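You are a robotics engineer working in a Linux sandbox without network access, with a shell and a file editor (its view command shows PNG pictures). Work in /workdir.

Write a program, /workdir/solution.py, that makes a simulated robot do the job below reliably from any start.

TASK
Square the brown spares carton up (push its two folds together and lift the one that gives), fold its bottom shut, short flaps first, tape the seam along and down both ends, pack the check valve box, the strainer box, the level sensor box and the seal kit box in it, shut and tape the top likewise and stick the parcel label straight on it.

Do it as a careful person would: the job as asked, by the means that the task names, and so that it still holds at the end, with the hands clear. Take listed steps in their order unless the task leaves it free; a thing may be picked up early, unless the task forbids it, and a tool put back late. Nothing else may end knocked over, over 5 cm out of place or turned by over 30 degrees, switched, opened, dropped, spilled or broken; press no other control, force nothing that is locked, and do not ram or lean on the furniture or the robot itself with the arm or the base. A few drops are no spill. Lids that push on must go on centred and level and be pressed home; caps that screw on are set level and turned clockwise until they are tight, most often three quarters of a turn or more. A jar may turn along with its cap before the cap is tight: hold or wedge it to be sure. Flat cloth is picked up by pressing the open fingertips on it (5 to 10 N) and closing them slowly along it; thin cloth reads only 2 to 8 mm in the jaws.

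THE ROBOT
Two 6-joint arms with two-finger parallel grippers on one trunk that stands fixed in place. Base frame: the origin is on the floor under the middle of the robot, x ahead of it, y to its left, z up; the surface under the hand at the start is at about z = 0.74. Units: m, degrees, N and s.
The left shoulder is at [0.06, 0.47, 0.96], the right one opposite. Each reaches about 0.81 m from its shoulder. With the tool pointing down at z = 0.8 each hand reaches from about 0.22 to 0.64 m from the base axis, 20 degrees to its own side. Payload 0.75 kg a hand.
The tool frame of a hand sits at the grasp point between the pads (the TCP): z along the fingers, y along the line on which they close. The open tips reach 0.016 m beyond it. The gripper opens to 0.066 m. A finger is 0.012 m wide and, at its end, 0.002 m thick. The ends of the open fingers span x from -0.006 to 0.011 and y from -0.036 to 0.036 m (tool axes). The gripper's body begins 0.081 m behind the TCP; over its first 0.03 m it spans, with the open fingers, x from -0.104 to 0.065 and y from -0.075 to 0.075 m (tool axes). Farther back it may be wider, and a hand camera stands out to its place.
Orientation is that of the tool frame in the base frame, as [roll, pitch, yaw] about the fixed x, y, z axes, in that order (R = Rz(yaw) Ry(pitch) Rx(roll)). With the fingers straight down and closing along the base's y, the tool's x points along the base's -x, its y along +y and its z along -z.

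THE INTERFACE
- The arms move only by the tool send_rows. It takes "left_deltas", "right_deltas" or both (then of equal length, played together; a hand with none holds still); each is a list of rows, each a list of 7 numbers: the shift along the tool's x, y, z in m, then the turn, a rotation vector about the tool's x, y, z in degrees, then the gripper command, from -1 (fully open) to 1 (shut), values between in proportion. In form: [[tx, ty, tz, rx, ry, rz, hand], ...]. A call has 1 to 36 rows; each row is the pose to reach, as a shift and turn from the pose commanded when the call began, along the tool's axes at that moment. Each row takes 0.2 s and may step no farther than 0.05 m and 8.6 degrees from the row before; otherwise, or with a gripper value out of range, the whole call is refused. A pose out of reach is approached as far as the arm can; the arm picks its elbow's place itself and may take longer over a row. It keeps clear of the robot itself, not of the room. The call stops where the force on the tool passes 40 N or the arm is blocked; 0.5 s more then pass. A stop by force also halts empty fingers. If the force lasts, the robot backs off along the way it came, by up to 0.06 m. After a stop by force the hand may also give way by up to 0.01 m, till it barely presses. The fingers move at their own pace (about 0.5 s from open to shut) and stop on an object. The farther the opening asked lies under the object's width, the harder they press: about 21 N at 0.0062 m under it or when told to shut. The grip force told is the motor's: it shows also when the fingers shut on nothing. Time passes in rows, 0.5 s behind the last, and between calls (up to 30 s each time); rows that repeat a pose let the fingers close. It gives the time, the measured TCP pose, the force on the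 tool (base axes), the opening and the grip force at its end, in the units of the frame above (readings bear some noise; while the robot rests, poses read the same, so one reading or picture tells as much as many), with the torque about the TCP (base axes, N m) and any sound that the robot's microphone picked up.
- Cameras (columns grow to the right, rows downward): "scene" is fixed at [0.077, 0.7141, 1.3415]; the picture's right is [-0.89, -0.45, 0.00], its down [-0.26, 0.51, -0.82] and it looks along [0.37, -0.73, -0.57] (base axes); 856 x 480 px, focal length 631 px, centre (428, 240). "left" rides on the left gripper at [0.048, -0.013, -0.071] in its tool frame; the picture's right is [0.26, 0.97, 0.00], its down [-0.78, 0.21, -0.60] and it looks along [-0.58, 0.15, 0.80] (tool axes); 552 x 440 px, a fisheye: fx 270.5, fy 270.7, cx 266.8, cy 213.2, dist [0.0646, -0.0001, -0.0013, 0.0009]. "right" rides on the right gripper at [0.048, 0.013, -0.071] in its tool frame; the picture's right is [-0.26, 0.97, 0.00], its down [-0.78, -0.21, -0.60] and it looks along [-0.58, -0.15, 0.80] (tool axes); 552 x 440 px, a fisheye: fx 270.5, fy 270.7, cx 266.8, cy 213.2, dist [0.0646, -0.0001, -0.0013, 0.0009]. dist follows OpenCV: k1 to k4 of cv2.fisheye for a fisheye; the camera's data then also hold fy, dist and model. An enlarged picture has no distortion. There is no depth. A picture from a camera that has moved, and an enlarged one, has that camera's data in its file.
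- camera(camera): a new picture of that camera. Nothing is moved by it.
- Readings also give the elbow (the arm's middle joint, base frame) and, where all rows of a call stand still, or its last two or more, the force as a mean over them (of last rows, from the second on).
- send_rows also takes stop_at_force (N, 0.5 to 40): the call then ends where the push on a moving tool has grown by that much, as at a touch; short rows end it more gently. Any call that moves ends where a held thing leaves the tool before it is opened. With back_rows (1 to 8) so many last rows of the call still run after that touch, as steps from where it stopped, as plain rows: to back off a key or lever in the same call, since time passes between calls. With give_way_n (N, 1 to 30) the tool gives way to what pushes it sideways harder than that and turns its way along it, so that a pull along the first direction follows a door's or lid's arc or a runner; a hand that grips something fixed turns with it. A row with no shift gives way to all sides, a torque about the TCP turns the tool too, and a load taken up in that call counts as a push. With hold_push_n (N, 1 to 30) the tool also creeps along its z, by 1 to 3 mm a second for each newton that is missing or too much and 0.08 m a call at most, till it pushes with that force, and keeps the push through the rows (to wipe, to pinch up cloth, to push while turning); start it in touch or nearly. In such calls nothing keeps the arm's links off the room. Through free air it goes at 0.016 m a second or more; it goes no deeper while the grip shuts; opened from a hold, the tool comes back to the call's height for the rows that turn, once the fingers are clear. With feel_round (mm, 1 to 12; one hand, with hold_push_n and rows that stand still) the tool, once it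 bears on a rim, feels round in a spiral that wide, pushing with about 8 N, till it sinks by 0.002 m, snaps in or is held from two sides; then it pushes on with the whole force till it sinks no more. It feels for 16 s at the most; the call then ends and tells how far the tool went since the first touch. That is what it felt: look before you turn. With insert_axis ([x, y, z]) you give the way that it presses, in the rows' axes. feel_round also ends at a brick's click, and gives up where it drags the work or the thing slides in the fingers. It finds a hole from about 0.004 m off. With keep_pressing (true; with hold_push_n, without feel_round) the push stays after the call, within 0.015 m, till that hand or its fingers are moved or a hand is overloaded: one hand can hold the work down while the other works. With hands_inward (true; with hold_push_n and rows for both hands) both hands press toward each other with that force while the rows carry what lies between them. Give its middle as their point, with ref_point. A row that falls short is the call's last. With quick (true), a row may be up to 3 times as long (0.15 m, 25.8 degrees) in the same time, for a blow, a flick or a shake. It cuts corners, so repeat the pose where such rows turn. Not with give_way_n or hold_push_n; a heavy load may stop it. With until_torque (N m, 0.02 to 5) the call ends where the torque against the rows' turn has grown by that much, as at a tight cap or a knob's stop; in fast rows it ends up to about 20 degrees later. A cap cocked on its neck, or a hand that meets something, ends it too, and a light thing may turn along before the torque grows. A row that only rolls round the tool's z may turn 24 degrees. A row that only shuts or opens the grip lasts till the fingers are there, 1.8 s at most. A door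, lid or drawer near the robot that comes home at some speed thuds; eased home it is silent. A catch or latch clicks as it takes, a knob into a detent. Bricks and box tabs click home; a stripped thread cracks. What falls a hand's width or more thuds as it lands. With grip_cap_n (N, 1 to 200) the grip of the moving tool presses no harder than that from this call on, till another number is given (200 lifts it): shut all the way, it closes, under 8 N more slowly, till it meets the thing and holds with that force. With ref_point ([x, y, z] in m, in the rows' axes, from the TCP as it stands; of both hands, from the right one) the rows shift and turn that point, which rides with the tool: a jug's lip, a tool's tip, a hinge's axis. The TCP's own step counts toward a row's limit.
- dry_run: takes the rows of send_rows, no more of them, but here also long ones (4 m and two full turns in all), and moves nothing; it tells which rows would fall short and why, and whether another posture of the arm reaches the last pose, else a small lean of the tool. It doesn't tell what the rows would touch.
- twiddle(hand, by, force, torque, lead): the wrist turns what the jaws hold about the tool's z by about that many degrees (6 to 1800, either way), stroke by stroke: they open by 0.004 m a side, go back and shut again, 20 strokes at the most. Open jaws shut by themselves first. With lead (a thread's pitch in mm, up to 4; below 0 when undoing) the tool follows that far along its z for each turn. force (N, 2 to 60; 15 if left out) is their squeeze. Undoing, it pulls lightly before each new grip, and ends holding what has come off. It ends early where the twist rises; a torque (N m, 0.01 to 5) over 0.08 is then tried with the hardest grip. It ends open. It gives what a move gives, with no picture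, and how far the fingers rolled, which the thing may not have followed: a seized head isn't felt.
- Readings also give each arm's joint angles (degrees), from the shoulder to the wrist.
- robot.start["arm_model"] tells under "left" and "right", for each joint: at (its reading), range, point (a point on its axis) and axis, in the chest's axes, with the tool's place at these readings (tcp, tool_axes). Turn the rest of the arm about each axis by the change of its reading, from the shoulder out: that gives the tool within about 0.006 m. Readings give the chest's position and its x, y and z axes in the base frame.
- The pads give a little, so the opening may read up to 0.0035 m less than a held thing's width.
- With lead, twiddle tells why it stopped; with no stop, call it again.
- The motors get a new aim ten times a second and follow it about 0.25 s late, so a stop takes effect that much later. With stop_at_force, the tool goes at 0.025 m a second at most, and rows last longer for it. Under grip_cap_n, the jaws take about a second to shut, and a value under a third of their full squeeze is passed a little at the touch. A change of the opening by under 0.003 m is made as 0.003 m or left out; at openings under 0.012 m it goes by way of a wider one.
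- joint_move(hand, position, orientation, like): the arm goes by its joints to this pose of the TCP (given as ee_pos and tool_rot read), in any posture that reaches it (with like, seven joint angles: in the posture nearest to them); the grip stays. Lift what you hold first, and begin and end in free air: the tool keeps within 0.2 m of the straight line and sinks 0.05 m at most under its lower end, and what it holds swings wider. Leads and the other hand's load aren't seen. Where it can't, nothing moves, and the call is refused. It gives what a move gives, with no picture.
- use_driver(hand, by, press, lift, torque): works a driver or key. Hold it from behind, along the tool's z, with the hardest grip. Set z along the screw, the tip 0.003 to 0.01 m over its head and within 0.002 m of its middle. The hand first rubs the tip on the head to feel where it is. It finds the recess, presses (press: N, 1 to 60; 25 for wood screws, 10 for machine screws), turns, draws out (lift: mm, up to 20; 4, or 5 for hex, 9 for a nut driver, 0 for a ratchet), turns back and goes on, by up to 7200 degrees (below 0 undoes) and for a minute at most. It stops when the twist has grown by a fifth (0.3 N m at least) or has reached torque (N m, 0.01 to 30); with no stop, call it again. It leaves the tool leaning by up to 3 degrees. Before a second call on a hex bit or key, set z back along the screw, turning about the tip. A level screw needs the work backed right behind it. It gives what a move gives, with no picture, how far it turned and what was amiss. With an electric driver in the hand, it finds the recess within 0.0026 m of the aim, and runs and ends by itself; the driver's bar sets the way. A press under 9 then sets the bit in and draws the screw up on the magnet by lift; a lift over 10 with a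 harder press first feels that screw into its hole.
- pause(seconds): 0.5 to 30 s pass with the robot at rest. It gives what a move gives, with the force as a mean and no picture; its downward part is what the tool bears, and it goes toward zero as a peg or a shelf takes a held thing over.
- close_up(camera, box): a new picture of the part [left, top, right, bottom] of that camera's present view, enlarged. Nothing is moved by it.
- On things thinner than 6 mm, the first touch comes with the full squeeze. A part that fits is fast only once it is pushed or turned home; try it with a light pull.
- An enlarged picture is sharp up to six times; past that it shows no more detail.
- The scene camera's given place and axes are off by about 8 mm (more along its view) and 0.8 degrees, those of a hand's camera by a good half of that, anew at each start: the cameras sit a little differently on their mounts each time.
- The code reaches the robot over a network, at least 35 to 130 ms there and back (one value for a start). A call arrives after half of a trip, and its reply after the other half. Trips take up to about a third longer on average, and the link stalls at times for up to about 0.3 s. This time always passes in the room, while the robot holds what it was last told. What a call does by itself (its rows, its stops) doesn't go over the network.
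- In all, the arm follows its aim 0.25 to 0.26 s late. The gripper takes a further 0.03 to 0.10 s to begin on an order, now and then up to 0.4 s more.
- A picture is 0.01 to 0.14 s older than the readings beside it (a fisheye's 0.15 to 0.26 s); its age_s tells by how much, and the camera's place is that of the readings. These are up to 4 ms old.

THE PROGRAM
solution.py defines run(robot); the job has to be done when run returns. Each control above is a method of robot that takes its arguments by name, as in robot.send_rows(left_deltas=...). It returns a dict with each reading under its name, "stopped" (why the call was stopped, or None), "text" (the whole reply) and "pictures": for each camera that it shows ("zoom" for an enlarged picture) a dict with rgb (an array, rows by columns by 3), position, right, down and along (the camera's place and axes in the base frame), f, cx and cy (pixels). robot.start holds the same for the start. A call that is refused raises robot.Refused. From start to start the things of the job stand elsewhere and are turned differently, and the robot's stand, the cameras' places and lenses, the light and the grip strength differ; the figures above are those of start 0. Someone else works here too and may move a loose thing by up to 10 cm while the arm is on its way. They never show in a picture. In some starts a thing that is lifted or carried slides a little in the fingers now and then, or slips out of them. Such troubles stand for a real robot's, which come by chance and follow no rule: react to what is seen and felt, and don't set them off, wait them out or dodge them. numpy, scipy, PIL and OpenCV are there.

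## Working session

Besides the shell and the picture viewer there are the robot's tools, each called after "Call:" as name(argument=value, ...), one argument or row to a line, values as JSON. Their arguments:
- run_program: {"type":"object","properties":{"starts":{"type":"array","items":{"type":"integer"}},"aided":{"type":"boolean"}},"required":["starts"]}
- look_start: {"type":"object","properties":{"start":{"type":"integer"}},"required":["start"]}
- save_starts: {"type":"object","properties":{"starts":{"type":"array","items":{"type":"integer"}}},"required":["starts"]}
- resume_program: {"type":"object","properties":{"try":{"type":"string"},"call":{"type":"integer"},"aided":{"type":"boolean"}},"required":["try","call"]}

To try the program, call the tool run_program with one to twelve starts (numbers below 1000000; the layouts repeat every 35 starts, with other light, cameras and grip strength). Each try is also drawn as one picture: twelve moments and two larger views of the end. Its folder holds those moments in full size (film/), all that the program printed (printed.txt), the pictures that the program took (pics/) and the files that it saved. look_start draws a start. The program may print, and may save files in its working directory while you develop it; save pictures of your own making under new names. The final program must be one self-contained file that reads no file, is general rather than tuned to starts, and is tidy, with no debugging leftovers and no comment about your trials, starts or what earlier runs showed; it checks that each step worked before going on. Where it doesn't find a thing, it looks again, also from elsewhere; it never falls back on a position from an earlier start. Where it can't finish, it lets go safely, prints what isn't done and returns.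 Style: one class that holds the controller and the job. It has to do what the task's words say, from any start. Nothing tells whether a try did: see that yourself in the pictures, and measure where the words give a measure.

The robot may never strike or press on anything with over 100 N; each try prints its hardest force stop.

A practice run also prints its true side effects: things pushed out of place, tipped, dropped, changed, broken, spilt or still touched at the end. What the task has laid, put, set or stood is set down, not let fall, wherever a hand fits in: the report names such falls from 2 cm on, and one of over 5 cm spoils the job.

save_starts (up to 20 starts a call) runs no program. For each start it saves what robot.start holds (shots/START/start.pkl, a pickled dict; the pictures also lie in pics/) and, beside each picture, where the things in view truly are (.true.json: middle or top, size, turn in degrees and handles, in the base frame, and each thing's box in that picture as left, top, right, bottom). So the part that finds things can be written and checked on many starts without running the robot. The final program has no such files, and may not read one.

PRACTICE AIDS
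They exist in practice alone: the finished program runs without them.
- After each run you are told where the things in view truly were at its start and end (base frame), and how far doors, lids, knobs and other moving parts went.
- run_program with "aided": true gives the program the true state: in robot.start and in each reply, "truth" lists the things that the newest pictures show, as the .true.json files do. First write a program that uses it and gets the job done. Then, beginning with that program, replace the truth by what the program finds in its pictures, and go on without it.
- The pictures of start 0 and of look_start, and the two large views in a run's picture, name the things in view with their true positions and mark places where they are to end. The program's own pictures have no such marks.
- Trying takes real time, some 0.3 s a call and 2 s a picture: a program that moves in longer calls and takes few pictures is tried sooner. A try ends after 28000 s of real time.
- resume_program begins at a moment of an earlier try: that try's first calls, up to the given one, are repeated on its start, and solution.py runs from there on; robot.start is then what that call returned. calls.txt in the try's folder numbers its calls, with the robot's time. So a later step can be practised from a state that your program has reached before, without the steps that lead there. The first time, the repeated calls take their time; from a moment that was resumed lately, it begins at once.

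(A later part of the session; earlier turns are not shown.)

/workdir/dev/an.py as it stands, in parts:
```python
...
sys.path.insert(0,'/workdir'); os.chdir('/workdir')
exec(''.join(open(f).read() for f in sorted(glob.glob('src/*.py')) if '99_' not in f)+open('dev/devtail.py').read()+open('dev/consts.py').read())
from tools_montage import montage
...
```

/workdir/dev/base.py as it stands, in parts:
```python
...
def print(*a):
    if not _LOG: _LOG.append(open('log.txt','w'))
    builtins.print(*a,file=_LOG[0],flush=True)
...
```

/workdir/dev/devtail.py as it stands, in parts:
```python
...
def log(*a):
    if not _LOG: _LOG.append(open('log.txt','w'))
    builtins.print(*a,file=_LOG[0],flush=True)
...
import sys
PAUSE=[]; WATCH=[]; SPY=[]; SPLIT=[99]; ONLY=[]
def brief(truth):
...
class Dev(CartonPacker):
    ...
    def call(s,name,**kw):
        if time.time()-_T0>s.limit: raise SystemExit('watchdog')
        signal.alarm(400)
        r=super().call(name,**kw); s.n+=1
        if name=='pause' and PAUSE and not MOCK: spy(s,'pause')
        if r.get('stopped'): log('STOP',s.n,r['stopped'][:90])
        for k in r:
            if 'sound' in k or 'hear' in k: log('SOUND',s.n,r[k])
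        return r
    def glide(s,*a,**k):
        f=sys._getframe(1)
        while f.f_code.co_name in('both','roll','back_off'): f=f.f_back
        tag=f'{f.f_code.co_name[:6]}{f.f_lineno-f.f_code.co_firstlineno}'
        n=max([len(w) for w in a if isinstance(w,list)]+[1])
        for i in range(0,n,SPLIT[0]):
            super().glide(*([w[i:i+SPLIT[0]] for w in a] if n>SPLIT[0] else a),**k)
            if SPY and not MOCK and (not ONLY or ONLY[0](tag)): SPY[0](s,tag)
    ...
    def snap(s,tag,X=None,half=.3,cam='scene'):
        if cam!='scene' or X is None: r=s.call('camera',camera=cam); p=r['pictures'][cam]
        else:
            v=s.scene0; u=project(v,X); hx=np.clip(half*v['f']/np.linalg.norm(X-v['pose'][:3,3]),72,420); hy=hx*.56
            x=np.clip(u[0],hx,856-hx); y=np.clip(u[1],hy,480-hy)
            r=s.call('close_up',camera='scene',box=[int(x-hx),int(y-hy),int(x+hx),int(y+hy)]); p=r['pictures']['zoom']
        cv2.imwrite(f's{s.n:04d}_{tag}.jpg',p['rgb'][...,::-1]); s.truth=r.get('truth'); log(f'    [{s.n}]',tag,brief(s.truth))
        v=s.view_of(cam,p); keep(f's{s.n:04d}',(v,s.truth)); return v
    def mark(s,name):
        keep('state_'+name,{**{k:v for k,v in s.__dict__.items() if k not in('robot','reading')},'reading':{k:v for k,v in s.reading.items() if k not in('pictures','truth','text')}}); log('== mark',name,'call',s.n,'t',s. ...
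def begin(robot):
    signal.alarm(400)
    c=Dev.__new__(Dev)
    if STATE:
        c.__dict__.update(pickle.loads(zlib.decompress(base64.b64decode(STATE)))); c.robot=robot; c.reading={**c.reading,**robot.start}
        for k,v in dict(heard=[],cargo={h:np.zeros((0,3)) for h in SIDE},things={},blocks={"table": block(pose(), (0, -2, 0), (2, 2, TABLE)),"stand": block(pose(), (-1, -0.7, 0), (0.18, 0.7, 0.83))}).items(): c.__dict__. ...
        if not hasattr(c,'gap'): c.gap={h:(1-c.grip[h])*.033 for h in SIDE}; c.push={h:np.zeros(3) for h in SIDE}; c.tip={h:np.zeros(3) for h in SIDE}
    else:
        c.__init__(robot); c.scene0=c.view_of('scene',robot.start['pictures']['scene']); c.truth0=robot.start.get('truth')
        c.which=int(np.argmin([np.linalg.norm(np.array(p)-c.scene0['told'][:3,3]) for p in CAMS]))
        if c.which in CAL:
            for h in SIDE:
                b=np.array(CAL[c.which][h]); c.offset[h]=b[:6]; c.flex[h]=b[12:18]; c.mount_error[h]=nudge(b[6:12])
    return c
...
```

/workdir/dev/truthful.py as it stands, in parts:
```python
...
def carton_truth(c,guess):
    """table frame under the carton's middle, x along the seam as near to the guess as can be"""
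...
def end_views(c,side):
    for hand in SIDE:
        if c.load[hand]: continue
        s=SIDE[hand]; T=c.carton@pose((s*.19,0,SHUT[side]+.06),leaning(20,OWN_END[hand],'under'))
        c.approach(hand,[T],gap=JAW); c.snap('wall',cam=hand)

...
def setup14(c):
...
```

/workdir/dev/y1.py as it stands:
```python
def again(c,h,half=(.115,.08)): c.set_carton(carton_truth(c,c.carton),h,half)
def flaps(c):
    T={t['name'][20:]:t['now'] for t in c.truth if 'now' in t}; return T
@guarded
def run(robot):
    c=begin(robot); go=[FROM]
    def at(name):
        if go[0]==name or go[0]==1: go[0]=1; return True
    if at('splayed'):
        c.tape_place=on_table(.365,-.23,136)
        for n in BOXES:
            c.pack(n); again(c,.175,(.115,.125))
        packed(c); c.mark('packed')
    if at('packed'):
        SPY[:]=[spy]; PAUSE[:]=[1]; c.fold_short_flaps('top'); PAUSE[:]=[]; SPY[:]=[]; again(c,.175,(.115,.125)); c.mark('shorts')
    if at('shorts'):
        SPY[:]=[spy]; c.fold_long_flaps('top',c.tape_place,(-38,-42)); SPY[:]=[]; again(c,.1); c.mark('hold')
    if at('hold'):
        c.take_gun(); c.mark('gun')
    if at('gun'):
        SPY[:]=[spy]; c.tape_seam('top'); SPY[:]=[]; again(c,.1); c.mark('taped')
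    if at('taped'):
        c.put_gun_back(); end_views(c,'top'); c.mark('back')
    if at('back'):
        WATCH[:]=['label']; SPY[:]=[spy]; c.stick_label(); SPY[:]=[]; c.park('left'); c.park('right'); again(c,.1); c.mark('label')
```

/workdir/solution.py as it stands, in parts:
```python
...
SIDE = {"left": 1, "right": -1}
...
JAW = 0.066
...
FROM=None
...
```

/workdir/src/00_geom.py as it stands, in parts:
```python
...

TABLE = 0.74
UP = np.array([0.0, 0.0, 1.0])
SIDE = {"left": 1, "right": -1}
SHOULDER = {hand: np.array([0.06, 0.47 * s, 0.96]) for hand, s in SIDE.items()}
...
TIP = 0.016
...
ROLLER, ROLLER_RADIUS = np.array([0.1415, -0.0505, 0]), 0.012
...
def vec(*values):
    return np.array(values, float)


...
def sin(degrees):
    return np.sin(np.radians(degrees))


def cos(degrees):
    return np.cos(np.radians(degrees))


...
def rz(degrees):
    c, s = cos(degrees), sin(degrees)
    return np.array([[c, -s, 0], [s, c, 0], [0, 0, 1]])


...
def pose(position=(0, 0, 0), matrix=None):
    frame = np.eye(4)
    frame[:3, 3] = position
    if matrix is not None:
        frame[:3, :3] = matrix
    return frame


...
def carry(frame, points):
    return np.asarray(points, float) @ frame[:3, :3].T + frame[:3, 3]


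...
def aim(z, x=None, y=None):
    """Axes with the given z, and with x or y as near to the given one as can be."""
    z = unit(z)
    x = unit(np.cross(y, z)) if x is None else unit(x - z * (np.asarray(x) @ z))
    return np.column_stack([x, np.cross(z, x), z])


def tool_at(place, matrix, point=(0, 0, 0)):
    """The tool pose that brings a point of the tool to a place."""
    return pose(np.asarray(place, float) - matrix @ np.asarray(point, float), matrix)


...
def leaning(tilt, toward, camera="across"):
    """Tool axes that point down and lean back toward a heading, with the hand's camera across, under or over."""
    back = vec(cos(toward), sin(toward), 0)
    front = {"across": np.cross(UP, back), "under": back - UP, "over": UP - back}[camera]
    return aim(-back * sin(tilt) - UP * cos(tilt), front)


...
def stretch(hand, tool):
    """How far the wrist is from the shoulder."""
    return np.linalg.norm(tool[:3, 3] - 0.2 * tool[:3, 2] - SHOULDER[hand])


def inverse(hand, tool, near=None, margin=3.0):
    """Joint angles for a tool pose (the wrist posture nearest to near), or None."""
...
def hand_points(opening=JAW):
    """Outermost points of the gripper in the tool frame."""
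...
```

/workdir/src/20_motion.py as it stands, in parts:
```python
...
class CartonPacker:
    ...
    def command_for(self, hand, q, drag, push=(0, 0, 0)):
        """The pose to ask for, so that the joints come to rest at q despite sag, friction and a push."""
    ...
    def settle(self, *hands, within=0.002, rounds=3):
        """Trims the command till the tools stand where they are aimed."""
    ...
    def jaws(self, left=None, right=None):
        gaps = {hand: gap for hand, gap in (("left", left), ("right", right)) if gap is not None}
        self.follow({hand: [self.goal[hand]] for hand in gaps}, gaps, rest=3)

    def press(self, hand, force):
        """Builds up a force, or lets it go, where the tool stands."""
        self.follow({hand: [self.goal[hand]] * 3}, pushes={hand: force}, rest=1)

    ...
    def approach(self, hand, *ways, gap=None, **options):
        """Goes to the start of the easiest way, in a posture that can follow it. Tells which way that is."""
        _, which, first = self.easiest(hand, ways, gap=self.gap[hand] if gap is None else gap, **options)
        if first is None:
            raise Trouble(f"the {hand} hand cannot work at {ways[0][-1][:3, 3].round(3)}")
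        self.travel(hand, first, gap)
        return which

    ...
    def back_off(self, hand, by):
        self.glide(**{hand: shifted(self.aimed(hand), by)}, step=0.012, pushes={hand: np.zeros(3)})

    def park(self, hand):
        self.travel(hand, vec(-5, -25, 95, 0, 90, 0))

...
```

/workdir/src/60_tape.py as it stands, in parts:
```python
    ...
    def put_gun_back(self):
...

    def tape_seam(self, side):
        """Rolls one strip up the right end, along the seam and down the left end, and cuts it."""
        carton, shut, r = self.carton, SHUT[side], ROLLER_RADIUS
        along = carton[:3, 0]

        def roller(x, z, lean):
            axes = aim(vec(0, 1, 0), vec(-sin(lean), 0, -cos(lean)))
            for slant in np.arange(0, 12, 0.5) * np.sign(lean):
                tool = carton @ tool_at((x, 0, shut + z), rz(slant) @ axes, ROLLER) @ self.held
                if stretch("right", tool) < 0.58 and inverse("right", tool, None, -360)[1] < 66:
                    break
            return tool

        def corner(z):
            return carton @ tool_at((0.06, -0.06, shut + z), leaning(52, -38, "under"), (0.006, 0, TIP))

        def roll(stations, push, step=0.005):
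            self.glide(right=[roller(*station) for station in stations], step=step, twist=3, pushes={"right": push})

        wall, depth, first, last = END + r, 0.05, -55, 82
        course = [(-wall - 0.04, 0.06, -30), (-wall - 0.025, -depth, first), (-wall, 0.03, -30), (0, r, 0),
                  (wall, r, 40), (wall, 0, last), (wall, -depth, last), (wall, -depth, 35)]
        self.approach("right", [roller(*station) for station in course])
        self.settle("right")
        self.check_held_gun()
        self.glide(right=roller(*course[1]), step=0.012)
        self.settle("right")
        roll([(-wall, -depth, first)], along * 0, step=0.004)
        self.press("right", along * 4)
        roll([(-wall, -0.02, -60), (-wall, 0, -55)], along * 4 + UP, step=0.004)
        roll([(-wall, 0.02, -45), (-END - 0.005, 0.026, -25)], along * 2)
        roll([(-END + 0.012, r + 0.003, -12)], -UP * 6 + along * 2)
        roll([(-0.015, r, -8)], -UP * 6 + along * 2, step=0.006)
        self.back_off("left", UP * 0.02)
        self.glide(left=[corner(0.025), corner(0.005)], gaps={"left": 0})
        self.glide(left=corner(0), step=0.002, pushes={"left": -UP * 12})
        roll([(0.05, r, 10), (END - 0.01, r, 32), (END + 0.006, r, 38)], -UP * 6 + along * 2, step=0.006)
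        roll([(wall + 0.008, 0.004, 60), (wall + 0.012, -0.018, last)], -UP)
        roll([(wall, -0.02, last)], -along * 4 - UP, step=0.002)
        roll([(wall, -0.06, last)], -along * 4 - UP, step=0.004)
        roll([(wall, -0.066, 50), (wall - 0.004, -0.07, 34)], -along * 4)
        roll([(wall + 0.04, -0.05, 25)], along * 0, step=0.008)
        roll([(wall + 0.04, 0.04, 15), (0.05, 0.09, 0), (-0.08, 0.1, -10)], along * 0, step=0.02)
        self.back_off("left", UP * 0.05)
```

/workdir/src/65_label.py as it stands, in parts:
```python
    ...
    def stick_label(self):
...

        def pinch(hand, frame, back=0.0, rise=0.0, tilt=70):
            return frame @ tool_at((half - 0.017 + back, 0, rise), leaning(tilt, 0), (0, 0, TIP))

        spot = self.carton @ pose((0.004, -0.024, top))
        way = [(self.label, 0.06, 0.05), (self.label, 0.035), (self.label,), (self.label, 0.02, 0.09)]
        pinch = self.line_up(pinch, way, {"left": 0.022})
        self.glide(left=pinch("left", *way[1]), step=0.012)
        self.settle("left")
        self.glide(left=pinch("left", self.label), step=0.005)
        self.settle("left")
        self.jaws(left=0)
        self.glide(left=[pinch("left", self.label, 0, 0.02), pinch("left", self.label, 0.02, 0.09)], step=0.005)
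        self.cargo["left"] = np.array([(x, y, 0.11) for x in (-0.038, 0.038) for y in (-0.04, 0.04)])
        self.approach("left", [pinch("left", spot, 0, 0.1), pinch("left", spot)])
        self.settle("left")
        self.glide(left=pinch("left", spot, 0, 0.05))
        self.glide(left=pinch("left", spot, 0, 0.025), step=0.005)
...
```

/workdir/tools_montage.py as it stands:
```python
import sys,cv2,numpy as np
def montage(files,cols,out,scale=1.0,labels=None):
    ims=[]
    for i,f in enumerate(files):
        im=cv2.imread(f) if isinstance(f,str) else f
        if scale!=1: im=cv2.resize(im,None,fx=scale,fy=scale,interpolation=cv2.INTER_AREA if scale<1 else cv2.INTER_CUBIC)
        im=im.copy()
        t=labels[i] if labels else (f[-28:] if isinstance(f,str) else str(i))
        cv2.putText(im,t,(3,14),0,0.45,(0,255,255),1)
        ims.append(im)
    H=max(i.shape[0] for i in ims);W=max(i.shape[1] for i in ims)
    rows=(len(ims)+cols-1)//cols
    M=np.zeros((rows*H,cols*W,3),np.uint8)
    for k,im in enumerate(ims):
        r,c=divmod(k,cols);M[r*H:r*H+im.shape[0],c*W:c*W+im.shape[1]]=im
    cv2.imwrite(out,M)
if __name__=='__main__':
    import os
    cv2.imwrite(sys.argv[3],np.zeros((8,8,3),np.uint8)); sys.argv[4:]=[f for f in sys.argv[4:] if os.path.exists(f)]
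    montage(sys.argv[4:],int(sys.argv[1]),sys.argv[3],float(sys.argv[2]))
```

View /workdir/tmp/m.png

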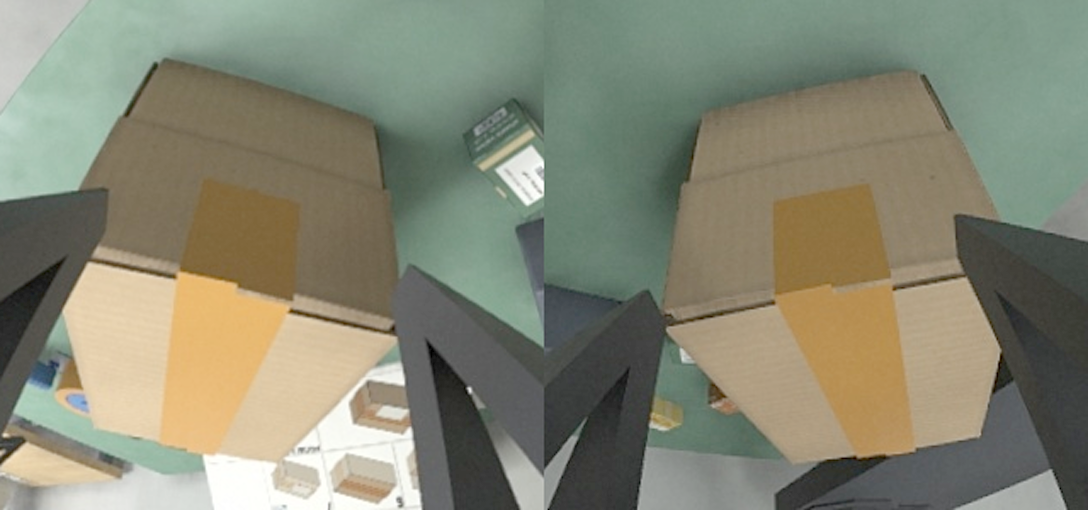

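```bash
cd /workdir && python3 - <<'E'
p='src/00_geom.py'; s=open(p).read()
s=s.replace('TABLE = 0.74\n','TABLE = 0.74\nPLATE = 0.84\n')
open(p,'w').write(s)
p='src/20_motion.py'; s=open(p).read()
s=s.replace('(0.18, 0.7, 0.83)','(0.18, 0.7, PLATE)')
open(p,'w').write(s)
p='src/60_tape.py'; s=open(p).read()
a=s.index('        def roller(x, z, lean):'); b=s.index('        def corner(z)')
s=s[:a]+'''        def roller(x, z, lean):
            """The gun is slanted where the reach ends, and leans less where the hand would meet the robot's plate."""
            slant = 0
            for _ in range(40):
                axes = rz(slant) @ aim(vec(0, 1, 0), vec(-sin(lean), 0, -cos(lean)))
                tool = carton @ tool_at((x, 0, shut + z), axes, ROLLER) @ self.held
                q = inverse("right", tool, None, -360)
                if abs(slant) < 12 and (stretch("right", tool) > 0.58 or q[1] > 66):
                    slant += np.sign(lean)
                elif lean > 68 and q is not None and carry(
                        self.command_for("right", q, 0), hand_points())[:, 2].min() < PLATE+FAKE:
                    lean -= 1
                else:
                    break
            return tool

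'''+s[b:]
s=s.replace('END + r, 0.05, -55, 82','END + r, 0.04, -55, 82')
s=s.replace('''        self.press("right", along * 4)
        roll([(-wall, -0.02, -60), (-wall, 0, -55)], along * 4 + UP, step=0.004)''','''        self.press("right", along * 4 + UP)
        roll([(-wall, -0.02, -58), (-wall, 0, first)], along * 4 + UP * 1.5, step=0.004)''')
s=s.replace('''        roll([(wall, -0.06, last)], -along * 4 - UP, step=0.004)
        roll([(wall, -0.066, 50), (wall - 0.004, -0.07, 34)], -along * 4)''','''        roll([(wall, z, last) for z in (-0.03, -0.04, -0.05)], -along * 4 - UP, step=0.004)
        roll([(wall, -0.06, 50), (wall - 0.005, -0.064, 30)], -along * 4)''')
open(p,'w').write(s)
p='dev/devtail.py'; s=open(p).read()
s=s.replace("PAUSE=[];","FAKE=0; PAUSE=[];").replace("        if name=='pause' and","        if 'short' in r.get('text','') or 'reach' in r.get('text',''): log('TEXT',s.n,[l for l in r['text'].splitlines() if 'short' in l or 'reach' in l],[k for k in r if not k.startswith(('left_','right_'))])\n        if name=='pause' and")
open(p,'w').write(s)
p='src/65_label.py'; s=open(p).read()
a=s.index('        self.settle("left")\n        self.glide(left=pinch("left", spot, 0, 0.05))')
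s=s[:a]+'''        self.glide(left=pinch("left", spot, 0, 0.06), step=0.01)
        self.settle("left")
        self.glide(left=pinch("left", spot, 0, 0.025), step=0.005)
        self.glide(left=pinch("left", spot, 0, 0.007), step=0.004)
        self.settle("left")
        self.cargo["left"] = np.zeros((0, 3))

        def fingers(x, y, z):
            return spot @ tool_at((x, y, z), leaning(8, 90, "under"), (0.002, 0, TIP))

        def dab(x, y, force):
            self.glide(right=fingers(x, y, 0.012), pushes={"right": np.zeros(3)})
            self.glide(right=fingers(x, y, 0), step=0.004, pushes={"right": -UP * force})

        self.approach("right", [fingers(-0.008, 0, 0.08), fingers(-0.008, 0, 0)], gap=0.03)
        self.glide(right=fingers(-0.008, 0, 0.03))
        self.settle("right")
        dab(-0.008, 0, 12)
        self.jaws(left=0.008)
        self.glide(left=[pinch("left", spot, 0.03, 0.006), pinch("left", spot, 0.06, 0.01)], step=0.004)
        self.glide(left=pinch("left", spot, 0.1, 0.08))
        for x, y in ((0.031, 0), (0.031, 0.023), (-0.031, 0.023), (-0.031, -0.023), (0.031, -0.023)):
            self.back_off("right", UP * 0.015)
            dab(x, y, 7)
        self.back_off("right", UP * 0.06)
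'''
open(p,'w').write(s)
E
cat > dev/t1.py <<'E'
FAKE=.074
@guarded
def run(robot):
    c=begin(robot); setup14(c); c.blocks.pop('gun'); c.carton=carton_truth(c,c.carton)
    ONLY[:]=[lambda t:int(t[6:]) in(36,38,40,48,49,50,51,52)]; SPY[:]=[spy]; c.tape_seam('bottom'); SPY[:]=[]; c.put_gun_back(); end_views(c,'bottom')
E
./mk dev/t1.py 039_start14 gun; timeout 100 python3 dev/mock.py 14; n=$(grep -n "def tape_seam" solution.py | cut -d: -f1); awk -v n=$n 'NR>=n+30 && NR<n+56{print NR-n": "$0}' solution.py | cut -c1-90
```

```text
resume call 99
14 ok t=114
30:         self.approach("right", [roller(*station) for station in course])
31:         self.settle("right")
32:         self.check_held_gun()
33:         self.glide(right=roller(*course[1]), step=0.012)
34:         self.settle("right")
35:         roll([(-wall, -depth, first)], along * 0, step=0.004)
36:         self.press("right", along * 4 + UP)
37:         roll([(-wall, -0.02, -58), (-wall, 0, first)], along * 4 + UP * 1.5, step=0.00
38:         roll([(-wall, 0.02, -45), (-END - 0.005, 0.026, -25)], along * 2)
39:         roll([(-END + 0.012, r + 0.003, -12)], -UP * 6 + along * 2)
40:         roll([(-0.015, r, -8)], -UP * 6 + along * 2, step=0.006)
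41:         self.back_off("left", UP * 0.02)
42:         self.glide(left=[corner(0.025), corner(0.005)], gaps={"left": 0})
43:         self.glide(left=corner(0), step=0.002, pushes={"left": -UP * 12})
44:         roll([(0.05, r, 10), (END - 0.01, r, 32), (END + 0.006, r, 38)], -UP * 6 + alo
45:         roll([(wall + 0.008, 0.004, 60), (wall + 0.012, -0.018, last)], -UP)
46:         roll([(wall, -0.02, last)], -along * 4 - UP, step=0.002)
47:         roll([(wall, z, last) for z in (-0.03, -0.04, -0.05)], -along * 4 - UP, step=0
48:         roll([(wall, -0.06, 50), (wall - 0.005, -0.064, 30)], -along * 4)
49:         roll([(wall + 0.04, -0.05, 25)], along * 0, step=0.008)
50:         roll([(wall + 0.04, 0.04, 15), (0.05, 0.09, 0), (-0.08, 0.1, -10)], along * 0,
51:         self.back_off("left", UP * 0.05)
52: 
53:     # ---- the label
54: 
55:     def set_feeder(self, label, feeder):
```

```bash
cd /workdir && sed -i 's/in(36,38,40,48,49,50,51,52)/in(35,37,45,46,47,48,49)/' dev/t1.py && ./mk dev/t1.py 039_start14 gun
```

```text
resume call 99
```

Call:
resume_program(
  try="039_start14",
  call=99,
  aided=true,
)

```text
start 14: the program ran to its end; ended at 324 s after 47 calls; force stops 0; side effects: none; picture: runs/049_start14/film.png
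truly, at the start (base frame, m): brown spares carton middle [0.417, -0.181, 0.742], turned -88.0 degrees; check valve box middle [0.47, 0.027, 0.757], turned -165.0 degrees; brown spares carton inside top [0.375, -0.183, 0.818], turned -88.0 degrees; strainer box middle [0.405, 0.126, 0.76], turned 55.0 degrees; level sensor box middle [0.302, 0.059, 0.755], turned 96.0 degrees; seal kit box middle [0.488, 0.253, 0.754], turned 151.0 degrees; parcel label middle [0.577, 0.062, 0.815], turned -93.0 degrees; brown spares carton left bottom flap middle [0.333, -0.149, 0.748], turned to 0.0 degrees (shut 90.0, open 0.0); brown spares carton left wall middle [0.415, -0.146, 0.748], turned to 2.0 degrees (shut 90.0, open 0.0); brown spares carton front bottom flap middle [0.33, -0.185, 0.742], turned to 0.0 degrees (shut 90.0, open 0.0); brown spares carton left top flap middle [0.498, -0.143, 0.748], turned to 0.0 degrees (shut 90.0, open 0.0); brown spares carton front top flap middle [0.503, -0.178, 0.742], turned to 0.0 degrees (shut 90.0, open 0.0); brown spares carton back bottom flap middle [0.336, -0.334, 0.751], turned to 0.0 degrees (shut 90.0, open 0.0); brown spares carton back wall middle [0.422, -0.331, 0.751], turned to 178.0 degrees (shut 90.0, open 0.0); brown spares carton back top flap middle [0.508, -0.328, 0.751], turned to 0.0 degrees (shut 90.0, open 0.0); label feeder middle [0.603, 0.061, 0.777], turned -93.0 degrees
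truly, at the end (base frame, m): brown spares carton middle [0.347, -0.229, 0.864], turned -52.0 degrees; check valve box middle [0.47, 0.027, 0.757], turned -165.0 degrees; brown spares carton inside top [0.407, -0.182, 0.906], turned -52.0 degrees; strainer box middle [0.405, 0.127, 0.76], turned 55.0 degrees; level sensor box middle [0.302, 0.059, 0.755], turned 96.0 degrees; seal kit box middle [0.488, 0.253, 0.754], turned 151.0 degrees; parcel label middle [0.577, 0.062, 0.815], turned -93.0 degrees; brown spares carton right bottom flap middle [0.456, -0.241, 0.908], turned to 90.0 degrees (shut 90.0, open 0.0); brown spares carton right wall middle [0.479, -0.272, 0.864], turned to 87.5 degrees (shut 90.0, open 0.0); brown spares carton left wall middle [0.34, -0.096, 0.864], turned to 87.5 degrees (shut 90.0, open 0.0); brown spares carton left bottom flap middle [0.362, -0.127, 0.908], turned to 90.0 degrees (shut 90.0, open 0.0); brown spares carton back bottom flap middle [0.441, -0.163, 0.912], turned to 90.3 degrees (shut 90.0, open 0.0); brown spares carton front bottom flap middle [0.377, -0.206, 0.912], turned to 90.2 degrees (shut 90.0, open 0.0); brown spares carton right top flap middle [0.478, -0.272, 0.782], turned to -0.0 degrees (shut 90.0, open 0.0); brown spares carton left top flap middle [0.34, -0.096, 0.782], turned to -0.0 degrees (shut 90.0, open 0.0); brown spares carton back wall middle [0.471, -0.139, 0.864], turned to 92.5 degrees (shut 90.0, open 0.0)
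truly, parts that move: brown spares carton left bottom flap turns from 90 (shut) to 0 (open) degrees: 0 at the start, 0 to 90 on the way, 90 at the end; brown spares carton left wall turns from 90 (shut) to 0 (open) degrees: 2 at the start, 2 to 87.5 on the way, 87.5 at the end; brown spares carton front bottom flap turns from 90 (shut) to 0 (open) degrees: 0 at the start, 0 to 90.3 on the way, 90.2 at the end; brown spares carton left top flap turns from 90 (shut) to 0 (open) degrees: 0 at the start, 0 to 0 on the way, -0 at the end; brown spares carton front top flap turns from 90 (shut) to 0 (open) degrees: 0 at the start, -0.9 to 0 on the way, -0.2 at the end; brown spares carton back bottom flap turns from 90 (shut) to 0 (open) degrees: 0 at the start, 0 to 90.3 on the way, 90.3 at the end; brown spares carton back wall turns from 90 (shut) to 0 (open) degrees: 178 at the start, 92.5 to 178 on the way, 92.5 at the end; brown spares carton back top flap turns from 90 (shut) to 0 (open) degrees: 0 at the start, 0 to 0 on the way, 0 at the end
```

```bash
cd /workdir && ./lg2 049_start14 130; cat > walls <<'E'
#!/usr/bin/env python3
import cv2,numpy as np,glob,sys
f=sorted(glob.glob(f'runs/{sys.argv[1]}/*wall*'))
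m=np.hstack([cv2.imread(x)[20:320,110:430] for x in f]); m=cv2.resize(m,None,fx=1.3,fy=1.3,interpolation=cv2.INTER_CUBIC); m=(255*(m/255.)**.6).astype(np.uint8); cv2.imwrite('tmp/m.png',m)
E
chmod +x walls; ./walls 049_start14
```

```text
places [(np.float64(0.375), np.float64(-0.095), 93), (np.float64(0.36), np.float64(-0.05), 100), (np.float64(0.365), np.float64(-0
carton [ 0.405 -0.18 0.864] 127.0 off [ 0. -0.] 0.0
held [-0.045 -0.008 -0.01 ] [ 1. -0. -0.6]
tape_s35 le[ 0 -3 1] re[-3 0 -5] roller [-126 -2 129] lean -55 side -0 yaw 0
SOUND 112 rip
SOUND 113 rip, rip
tape_s37 le[ 1 -4 0] re[ 3 -3 -4] roller [-126 -5 156] lean -50 side 0 yaw -0
SOUND 116 rip
SOUND 117 rip, rip, rip
SOUND 121 rip, rip, rip, rip, rip
SOUND 122 rip
tape_s45 le[ 1 -5 1] re[ 0 2 -5] roller [136 1 161] lean 80 side -4 yaw -3
SOUND 126 rip
tape_s46 le[ 1 -5 1] re[ 0 0 -3] roller [126 0 155] lean 78 side -4 yaw -1
SOUND 128 rip
tape_s47 le[ 1 -5 1] re[-3 -1 -7] roller [126 4 117] lean 71 side -5 yaw 2
tape_s48 le[ 1 -5 1] re[4 0 3] roller [143 -5 112] lean 22 side -1 yaw 3
tape_s49 le[ 1 -5 1] re[ 0 1 -4] roller [180 -1 120] lean 18 side -0 yaw 5
SOUND 134 snap
```

View /workdir/tmp/m.png

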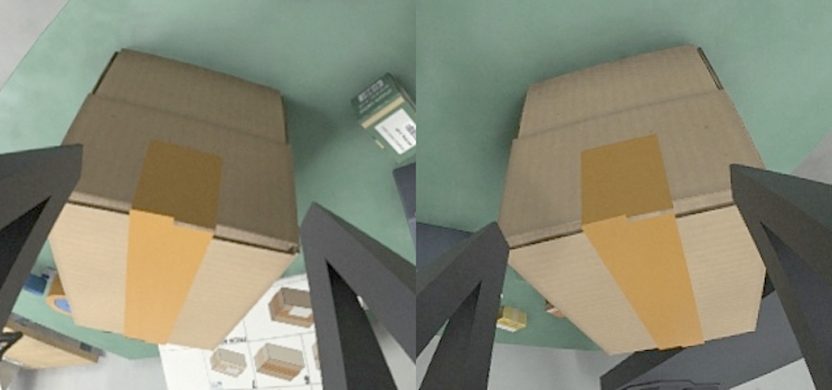

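```bash
cd /workdir && sed -i 's/PLATE+FAKE/PLATE/' src/60_tape.py && python3 - <<'E'
p='dev/y1.py'; s=open(p).read()
s=s.replace("SPY[:]=[spy]; c.tape_seam('top'); SPY[:]=[]","ONLY[:]=[lambda t:int(t[6:]) in(35,37,45,46,47,48)]; SPY[:]=[spy]; c.tape_seam('top'); SPY[:]=[]; ONLY[:]=[]")
s=s.replace("c.put_gun_back(); end_views(c,'top')","c.put_gun_back(); c.park('right')").replace("WATCH[:]=['label']","WATCH[:]=['parcel']")
s=s.replace("again(c,.1); c.mark('label')","again(c,.1); c.approach('right',[c.carton@pose((0,.05,.2),leaning(15,90,'under'))],gap=JAW); c.snap('end',cam='right'); c.mark('label')")
open(p,'w').write(s)
E
./mk dev/y1.py 047_start14 gun; timeout 100 python3 dev/mock.py 14
```

```text
resume call 346
14 ok t=182
```

Call:
resume_program(
  try="047_start14",
  call=346,
  aided=true,
)

```text
start 14: the program ran to its end; ended at 940 s after 106 calls; force stops 0; side effects: none; picture: runs/050_start14/film.png
truly, at the start (base frame, m): brown spares carton middle [0.417, -0.181, 0.742], turned -88.0 degrees; check valve box middle [0.47, 0.027, 0.757], turned -165.0 degrees; brown spares carton inside top [0.375, -0.183, 0.818], turned -88.0 degrees; strainer box middle [0.405, 0.126, 0.76], turned 55.0 degrees; level sensor box middle [0.302, 0.059, 0.755], turned 96.0 degrees; seal kit box middle [0.488, 0.253, 0.754], turned 151.0 degrees; parcel label middle [0.577, 0.062, 0.815], turned -93.0 degrees; brown spares carton left bottom flap middle [0.333, -0.149, 0.748], turned to 0.0 degrees (shut 90.0, open 0.0); brown spares carton left wall middle [0.415, -0.146, 0.748], turned to 2.0 degrees (shut 90.0, open 0.0); brown spares carton front bottom flap middle [0.33, -0.185, 0.742], turned to 0.0 degrees (shut 90.0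, open 0.0); brown spares carton left top flap middle [0.498, -0.143, 0.748], turned to 0.0 degrees (shut 90.0, open 0.0); brown spares carton front top flap middle [0.503, -0.178, 0.742], turned to 0.0 degrees (shut 90.0, open 0.0); brown spares carton back bottom flap middle [0.336, -0.334, 0.751], turned to 0.0 degrees (shut 90.0, open 0.0); brown spares carton back wall middle [0.422, -0.331, 0.751], turned to 178.0 degrees (shut 90.0, open 0.0); brown spares carton back top flap middle [0.508, -0.328, 0.751], turned to 0.0 degrees (shut 90.0, open 0.0); label feeder middle [0.603, 0.061, 0.777], turned -93.0 degrees
truly, at the end (base frame, m): brown spares carton middle [0.415, -0.181, 0.79], turned -47.0 degrees; parcel label middle [0.373, -0.214, 0.84], turned -137.0 degrees; brown spares carton back top flap middle [0.332, -0.262, 0.838], turned to 89.9 degrees (shut 90.0, open 0.0); brown spares carton front top flap middle [0.387, -0.207, 0.838], turned to 90.3 degrees (shut 90.0, open 0.0); brown spares carton left top flap middle [0.309, -0.181, 0.834], turned to 90.0 degrees (shut 90.0, open 0.0); brown spares carton right top flap middle [0.409, -0.288, 0.834], turned to 90.0 degrees (shut 90.0, open 0.0); brown spares carton back wall middle [0.304, -0.288, 0.79], turned to 90.7 degrees (shut 90.0, open 0.0); brown spares carton left wall middle [0.283, -0.153, 0.79], turned to 89.3 degrees (shut 90.0, open 0.0); brown spares carton right wall middle [0.436, -0.316, 0.79], turned to 89.3 degrees (shut 90.0, open 0.0); blue tape gun middle [0.502, -0.591, 0.769], turned 11.0 degrees
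truly, parts that move: brown spares carton left bottom flap turns from 90 (shut) to 0 (open) degrees: 0 at the start, 0 to 0 on the way, 0 at the end; brown spares carton left wall turns from 90 (shut) to 0 (open) degrees: 2 at the start, 2 to 89.4 on the way, 89.3 at the end; brown spares carton front bottom flap turns from 90 (shut) to 0 (open) degrees: 0 at the start, 0 to 90 on the way, 90 at the end; brown spares carton left top flap turns from 90 (shut) to 0 (open) degrees: 0 at the start, 0 to 90.1 on the way, 90 at the end; brown spares carton front top flap turns from 90 (shut) to 0 (open) degrees: 0 at the start, 0 to 90.4 on the way, 90.3 at the end; brown spares carton back bottom flap turns from 90 (shut) to 0 (open) degrees: 0 at the start, 0 to 90 on the way, 90 at the end; brown spares carton back wall turns from 90 (shut) to 0 (open) degrees: 178 at the start, 90.6 to 178 on the way, 90.7 at the end; brown spares carton back top flap turns from 90 (shut) to 0 (open) degrees: 0 at the start, 0 to 90.3 on the way, 89.9 at the end
```

```bash
cd /workdir && ./lg3 050_start14 "[a-z]+[fw]" | cut -c1-150; f=$(ls runs/050_start14/s*.jpg | grep -E "stick|dab|end" | sed -n '6p;9p;10p;11p;12p;15p;16p;$p'); python3 tools_montage.py 4 0.45 tmp/m.png $f
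```

```text
held [-0.048 -0.01 -0.008] [ 1.1 -0.5 -0.8]
tape_s35 le[ 1 -2 1] re[-2 -1 -5] roller [-126 -2 53] lean -55 side -0 yaw 0
SOUND 355 rip, snap, rip 
SOUND 356 snap, rip 
tape_s37 le[ 1 -2 1] re[ 5 -5 -5] roller [-126 -4 80] lean -50 side -1 yaw -1
SOUND 358 rip 
SOUND 359 rip 
SOUND 360 rip, rip, rip 
SOUND 364 rip, rip, rip, rip, rip 
SOUND 365 rip 
tape_s45 le[ 0 -1 1] re[1 1 4] roller [138 -1 91] lean 80 side -3 yaw 1
tape_s46 le[ 0 -1 1] re[ 0 -1 7] roller [129 -5 88] lean 79 side -5 yaw 2
tape_s47 le[ 0 -1 1] re[-2 -2 3] roller [126 -5 55] lean 71 side -4 yaw 2
tape_s48 le[ 0 -1 0] re[7 0 5] roller [150 -10 35] lean 21 side -2 yaw 2
SOUND 375 snap 
carton [ 0.358 -0.232 0.79 ] 133.0 off [-0. -0.] 0.0 
== mark taped call 378 t 837.3 wall 78 
== mark back call 384 t 859.8 wall 91 
stick_10 le[1 1 2] re[-1 -1 -1] C[0.414, -0.179, 0.79] y-47.0 t90 label=[0.577, 0.062, 0.815] y-93.0 t0
stick_12 le[-1 1 1] re[-2 -1 0] C[0.414, -0.179, 0.79] y-47.0 t90 label=[0.577, 0.062, 0.815] y-93.0 t0
stick_15 le[-1 1 -2] re[-1 0 0] C[0.414, -0.179, 0.79] y-47.0 t90 label=[0.549, 0.065, 0.88] y-93.0 t35
stick_18 le[-2 1 2] re[-1 0 1] C[0.414, -0.179, 0.79] y-47.0 t90 label=[0.371, -0.21, 0.879] y-138.0 t35
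stick_20 le[1 1 4] re[-1 0 1] C[0.414, -0.179, 0.79] y-47.0 t90 label=[0.372, -0.213, 0.857] y-137.0 t19
stick_21 le[ 2 1 -1] re[0 0 2] C[0.414, -0.18, 0.79] y-47.0 t90 label=[0.373, -0.214, 0.846] y-137.0 t0
stick_33 le[0 1 0] re[0 0 1] C[0.415, -0.181, 0.79] y-47.0 t90 label=[0.374, -0.215, 0.847] y-137.0 t1
dab1 le[0 1 0] re[ 0 -1 2] C[0.415, -0.181, 0.79] y-47.0 t90 label=[0.374, -0.215, 0.847] y-137.0 t1
dab2 le[0 1 0] re[1 3 0] C[0.415, -0.181, 0.79] y-47.0 t90 label=[0.374, -0.215, 0.847] y-137.0 t1
stick_37 le[-2 -2 -2] re[ 0 3 -1] C[0.415, -0.181, 0.79] y-47.0 t90 label=[0.373, -0.214, 0.844] y-137.0 t1
stick_38 le[-3 -4 2] re[ 0 3 -1] C[0.415, -0.181, 0.79] y-47.0 t90 label=[0.373, -0.214, 0.844] y-137.0 t1
stick_40 le[-3 -4 2] re[ 2 1 -4] C[0.415, -0.181, 0.79] y-47.0 t90 label=[0.373, -0.214, 0.84] y-137.0 t0
dab1 le[-2 -3 2] re[-2 -1 -1] C[0.415, -0.181, 0.79] y-47.0 t90 label=[0.373, -0.214, 0.84] y-137.0 t0
dab2 le[-2 -3 2] re[-2 2 0] C[0.415, -0.181, 0.79] y-47.0 t90 label=[0.373, -0.214, 0.84] y-137.0 t0
stick_40 le[-2 -3 2] re[ 0 -1 -2] C[0.415, -0.181, 0.79] y-47.0 t90 label=[0.373, -0.214, 0.84] y-137.0 t0
dab1 le[-2 -3 2] re[ 0 -1 -1] C[0.415, -0.181, 0.79] y-47.0 t90 label=[0.373, -0.214, 0.84] y-137.0 t0
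dab2 le[-2 -3 2] re[0 1 1] C[0.415, -0.181, 0.79] y-47.0 t90 label=[0.373, -0.214, 0.84] y-137.0 t0
stick_40 le[-2 -3 3] re[ 1 2 -4] C[0.415, -0.181, 0.79] y-47.0 t90 label=[0.373, -0.214, 0.84] y-137.0 t0
dab1 le[-2 -3 3] re[1 1 0] C[0.415, -0.181, 0.79] y-47.0 t90 label=[0.373, -0.214, 0.84] y-137.0 t0
dab2 le[-2 -3 3] re[-1 2 0] C[0.415, -0.181, 0.79] y-47.0 t90 label=[0.373, -0.214, 0.84] y-137.0 t0
stick_40 le[-2 -3 4] re[-1 1 -3] C[0.415, -0.181, 0.79] y-47.0 t90 label=[0.373, -0.214, 0.84] y-137.0 t0
dab1 le[-2 -3 4] re[1 0 2] C[0.415, -0.181, 0.79] y-47.0 t90 label=[0.373, -0.214, 0.84] y-137.0 t0
dab2 le[-2 -3 4] re[ 2 1 -1] C[0.415, -0.181, 0.79] y-47.0 t90 label=[0.373, -0.214, 0.84] y-137.0 t0
stick_40 le[-2 -3 4] re[ 2 -2 -4] C[0.415, -0.181, 0.79] y-47.0 t90 label=[0.373, -0.214, 0.84] y-137.0 t0
dab1 le[-2 -3 5] re[-1 -2 -2] C[0.415, -0.181, 0.79] y-47.0 t90 label=[0.373, -0.214, 0.84] y-137.0 t0
dab2 le[-2 -3 5] re[ 0 2 -1] C[0.415, -0.181, 0.79] y-47.0 t90 label=[0.373, -0.214, 0.84] y-137.0 t0
stick_42 le[-1 -2 5] re[ 0 1 -2] C[0.415, -0.181, 0.79] y-47.0 t90 label=[0.373, -0.214, 0.84] y-137.0 t0
carton [ 0.36 -0.234 0.79 ] 133.0 off [-2. 1.] 0.0 
== mark label call 452 t 940.0 wall 161 label=[0.373, -0.214, 0.84] y-137.0 t0
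```

View /workdir/tmp/m.png

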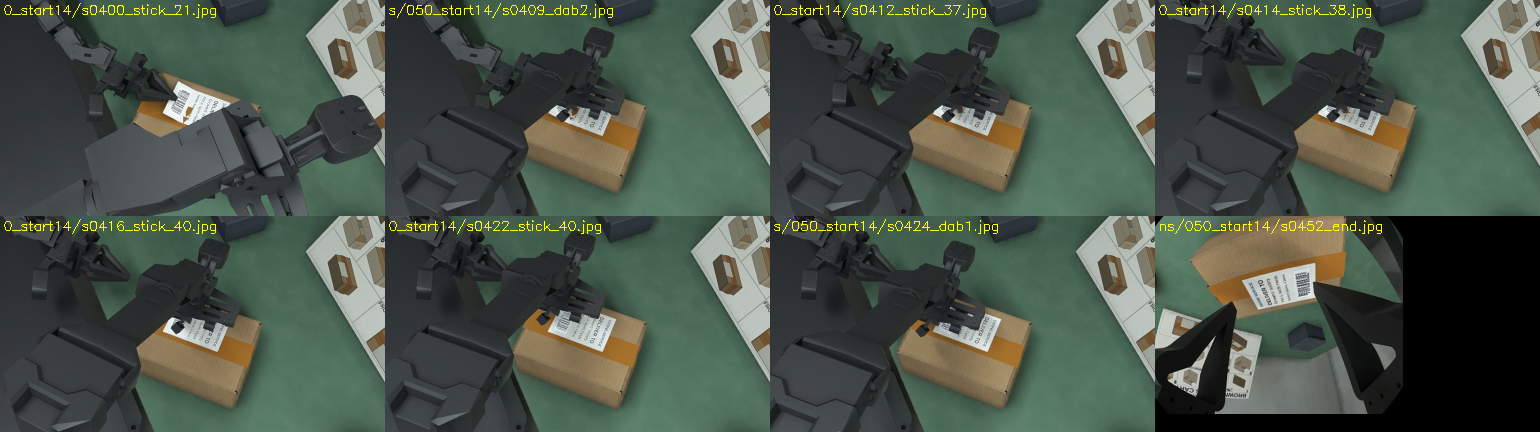

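```bash
cd /workdir; cat > dev/t1.py <<'E'
@guarded
def run(robot):
    c=begin(robot); c.park('right')
    for hand in SIDE:
        s=SIDE[hand]; T=c.carton@pose((s*.17,0,.11),leaning(35,OWN_END[hand],'over'))
        c.approach(hand,[T],gap=JAW); c.snap('wall',cam=hand)
E
./mk dev/t1.py 050_start14 label; timeout 100 python3 dev/mock.py 14; python3 - <<'E'
import cv2,numpy as np,glob
f=sorted(glob.glob('runs/050_start14/s*.jpg'))
print([x[-18:] for x in f[:10]])
E
```

```text
resume call 452
14 ok t=14
['t14/s0349_hang.jpg', 's0354_tape_s35.jpg', 's0357_tape_s37.jpg', 's0368_tape_s45.jpg', 's0370_tape_s46.jpg', 's0372_tape_s47.jpg', 's0374_tape_s48.jpg', 'tart14/s0378_k.jpg', 's0387_stick_10.jpg', 's0389_stick_12.jpg']
```

Call:
resume_program(
  try="050_start14",
  call=452,
  aided=false,
)

```text
start 14: the program ran to its end; ended at 954 s after 5 calls; force stops 0; side effects: none; picture: runs/051_start14/film.png
truly, at the start (base frame, m): brown spares carton middle [0.417, -0.181, 0.742], turned -88.0 degrees; check valve box middle [0.47, 0.027, 0.757], turned -165.0 degrees; brown spares carton inside top [0.375, -0.183, 0.818], turned -88.0 degrees; strainer box middle [0.405, 0.126, 0.76], turned 55.0 degrees; level sensor box middle [0.302, 0.059, 0.755], turned 96.0 degrees; seal kit box middle [0.488, 0.253, 0.754], turned 151.0 degrees; parcel label middle [0.577, 0.062, 0.815], turned -93.0 degrees; brown spares carton left bottom flap middle [0.333, -0.149, 0.748], turned to 0.0 degrees (shut 90.0, open 0.0); brown spares carton left wall middle [0.415, -0.146, 0.748], turned to 2.0 degrees (shut 90.0, open 0.0); brown spares carton front bottom flap middle [0.33, -0.185, 0.742], turned to 0.0 degrees (shut 90.0, open 0.0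); brown spares carton left top flap middle [0.498, -0.143, 0.748], turned to 0.0 degrees (shut 90.0, open 0.0); brown spares carton front top flap middle [0.503, -0.178, 0.742], turned to 0.0 degrees (shut 90.0, open 0.0); brown spares carton back bottom flap middle [0.336, -0.334, 0.751], turned to 0.0 degrees (shut 90.0, open 0.0); brown spares carton back wall middle [0.422, -0.331, 0.751], turned to 178.0 degrees (shut 90.0, open 0.0); brown spares carton back top flap middle [0.508, -0.328, 0.751], turned to 0.0 degrees (shut 90.0, open 0.0); label feeder middle [0.603, 0.061, 0.777], turned -93.0 degrees
truly, at the end (base frame, m): brown spares carton middle [0.415, -0.181, 0.79], turned -47.0 degrees; parcel label middle [0.373, -0.214, 0.84], turned -137.0 degrees; brown spares carton left wall middle [0.283, -0.153, 0.79], turned to 89.3 degrees (shut 90.0, open 0.0); brown spares carton right wall middle [0.436, -0.316, 0.79], turned to 89.3 degrees (shut 90.0, open 0.0); brown spares carton right top flap middle [0.409, -0.288, 0.834], turned to 90.0 degrees (shut 90.0, open 0.0); brown spares carton left top flap middle [0.309, -0.181, 0.834], turned to 90.0 degrees (shut 90.0, open 0.0); brown spares carton back top flap middle [0.332, -0.262, 0.838], turned to 89.9 degrees (shut 90.0, open 0.0); brown spares carton front top flap middle [0.387, -0.207, 0.838], turned to 90.3 degrees (shut 90.0, open 0.0); brown spares carton back wall middle [0.304, -0.288, 0.79], turned to 90.7 degrees (shut 90.0, open 0.0); blue tape gun middle [0.502, -0.591, 0.769], turned 11.0 degrees; carton leaflet middle [0.793, -0.318, 0.873], turned -94.0 degrees; label feeder middle [0.603, 0.061, 0.777], turned -93.0 degrees
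truly, parts that move: brown spares carton left bottom flap turns from 90 (shut) to 0 (open) degrees: 0 at the start, 0 to 0 on the way, 0 at the end; brown spares carton left wall turns from 90 (shut) to 0 (open) degrees: 2 at the start, 2 to 89.4 on the way, 89.3 at the end; brown spares carton front bottom flap turns from 90 (shut) to 0 (open) degrees: 0 at the start, 0 to 90 on the way, 90 at the end; brown spares carton left top flap turns from 90 (shut) to 0 (open) degrees: 0 at the start, 0 to 90.1 on the way, 90 at the end; brown spares carton front top flap turns from 90 (shut) to 0 (open) degrees: 0 at the start, 0 to 90.4 on the way, 90.3 at the end; brown spares carton back bottom flap turns from 90 (shut) to 0 (open) degrees: 0 at the start, 0 to 90 on the way, 90 at the end; brown spares carton back wall turns from 90 (shut) to 0 (open) degrees: 178 at the start, 90.6 to 178 on the way, 90.7 at the end; brown spares carton back top flap turns from 90 (shut) to 0 (open) degrees: 0 at the start, 0 to 90.3 on the way, 89.9 at the end
```

```bash
cd /workdir && ./mt 051_start14 2 1.0
```

```text
(no output)
```

View /workdir/tmp/m.png

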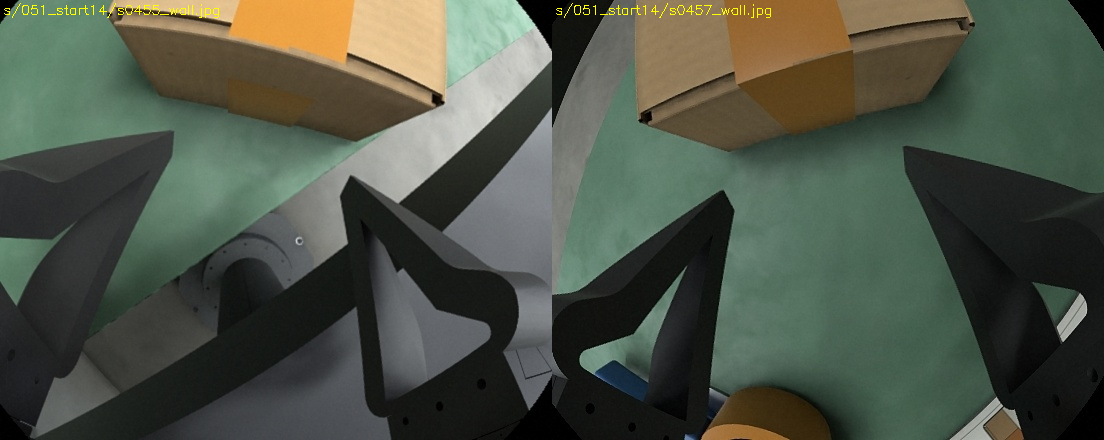

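```bash
cd /workdir && python3 - <<'E'
s=open('src/60_tape.py').read()
a=s.index('    def tape_seam'); b=s.index('        wall, depth, first, last')
head=s[a:b].replace('def tape_seam(self, side)','def tape_x(self, side, part)')
import textwrap
body='''        wall, depth, first, last = END + r, 0.028, -55, 82
        if part==0:
            course = [(-wall - 0.04, 0.06, -30), (-wall - 0.025, -depth, first), (-wall, 0.03, -30), (0, r, 0),
                      (wall, r, 40), (wall, 0, last), (wall, -depth, last), (wall, -depth, 35)]
            self.approach("right", [roller(*station) for station in course])
            self.settle("right")
            self.check_held_gun()
            self.glide(right=roller(*course[1]), step=0.012)
            self.settle("right")
            SPY[:]=[spy]
            roll([(-wall, -depth, first)], along * 0, step=0.004)
            self.press("right", along * 4 + UP); spy(self,'press')
            for z in (-.02,-.012,-.004): roll([(-wall, z, -57)], along * 4 + UP * 1.5, step=0.004)
            roll([(-wall, 0.02, -45), (-END - 0.005, 0.026, -25)], along * 2)
            roll([(-END + 0.012, r + 0.003, -12)], -UP * 6 + along * 2)
            SPY[:]=[]
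            roll([(-0.015, r, -8)], -UP * 6 + along * 2, step=0.006)
            self.back_off("left", UP * 0.02)
            self.glide(left=[corner(0.025), corner(0.005)], gaps={"left": 0})
            self.glide(left=corner(0), step=0.002, pushes={"left": -UP * 12})
            roll([(0.05, r, 10), (END - 0.03, r, 25)], -UP * 6 + along * 2, step=0.006)
            self.mark('edge')
        SPY[:]=[spy]
        roll([(END - 0.01, r, 32)], -UP * 6 + along * 2, step=0.006)
        roll([(END + 0.006, r, 38)], -UP * 6 + along * 2, step=0.006)
        roll([(wall + 0.008, 0.004, 60)], -UP)
        roll([(wall + 0.012, -0.018, last)], -UP)
        roll([(wall, -0.022, last)], -along * 4 - UP, step=0.002)
        roll([(wall-.004, -0.022, last)], -along * 4 - UP, step=0.002)
        roll([(wall-.008, -0.022, last)], -along * 4 - UP, step=0.002)
        for z in (-0.03,-.037, -0.044, -0.05): roll([(wall-.008, z, last)], -along * 4 - UP, step=0.004)
        roll([(wall-.008, -0.055, 60)], -along * 4)
        roll([(wall, -0.055, 45)], -along * 4)
        roll([(wall, -0.055, 30)], -along * 4)
        SPY[:]=[]
        roll([(wall + 0.04, -0.05, 25)], along * 0, step=0.008)
        roll([(wall + 0.04, 0.04, 15), (0.05, 0.09, 0), (-0.08, 0.1, -10)], along * 0, step=0.02)
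        self.back_off("left", UP * 0.05)
'''
open('dev/t2.py','w').write(textwrap.dedent(head+body)+'''
@guarded
def run(robot):
    c=begin(robot); tape_x(c,'top',FROM=='edge')
    T=c.carton@pose((.17,0,.11),leaning(35,0,'over')); c.approach('left',[T],gap=JAW); c.snap('wall',cam='left')
''')
E
./mk dev/t2.py 047_start14 gun; timeout 100 python3 dev/mock.py 14
```

```text
resume call 346
14 ok t=94
```

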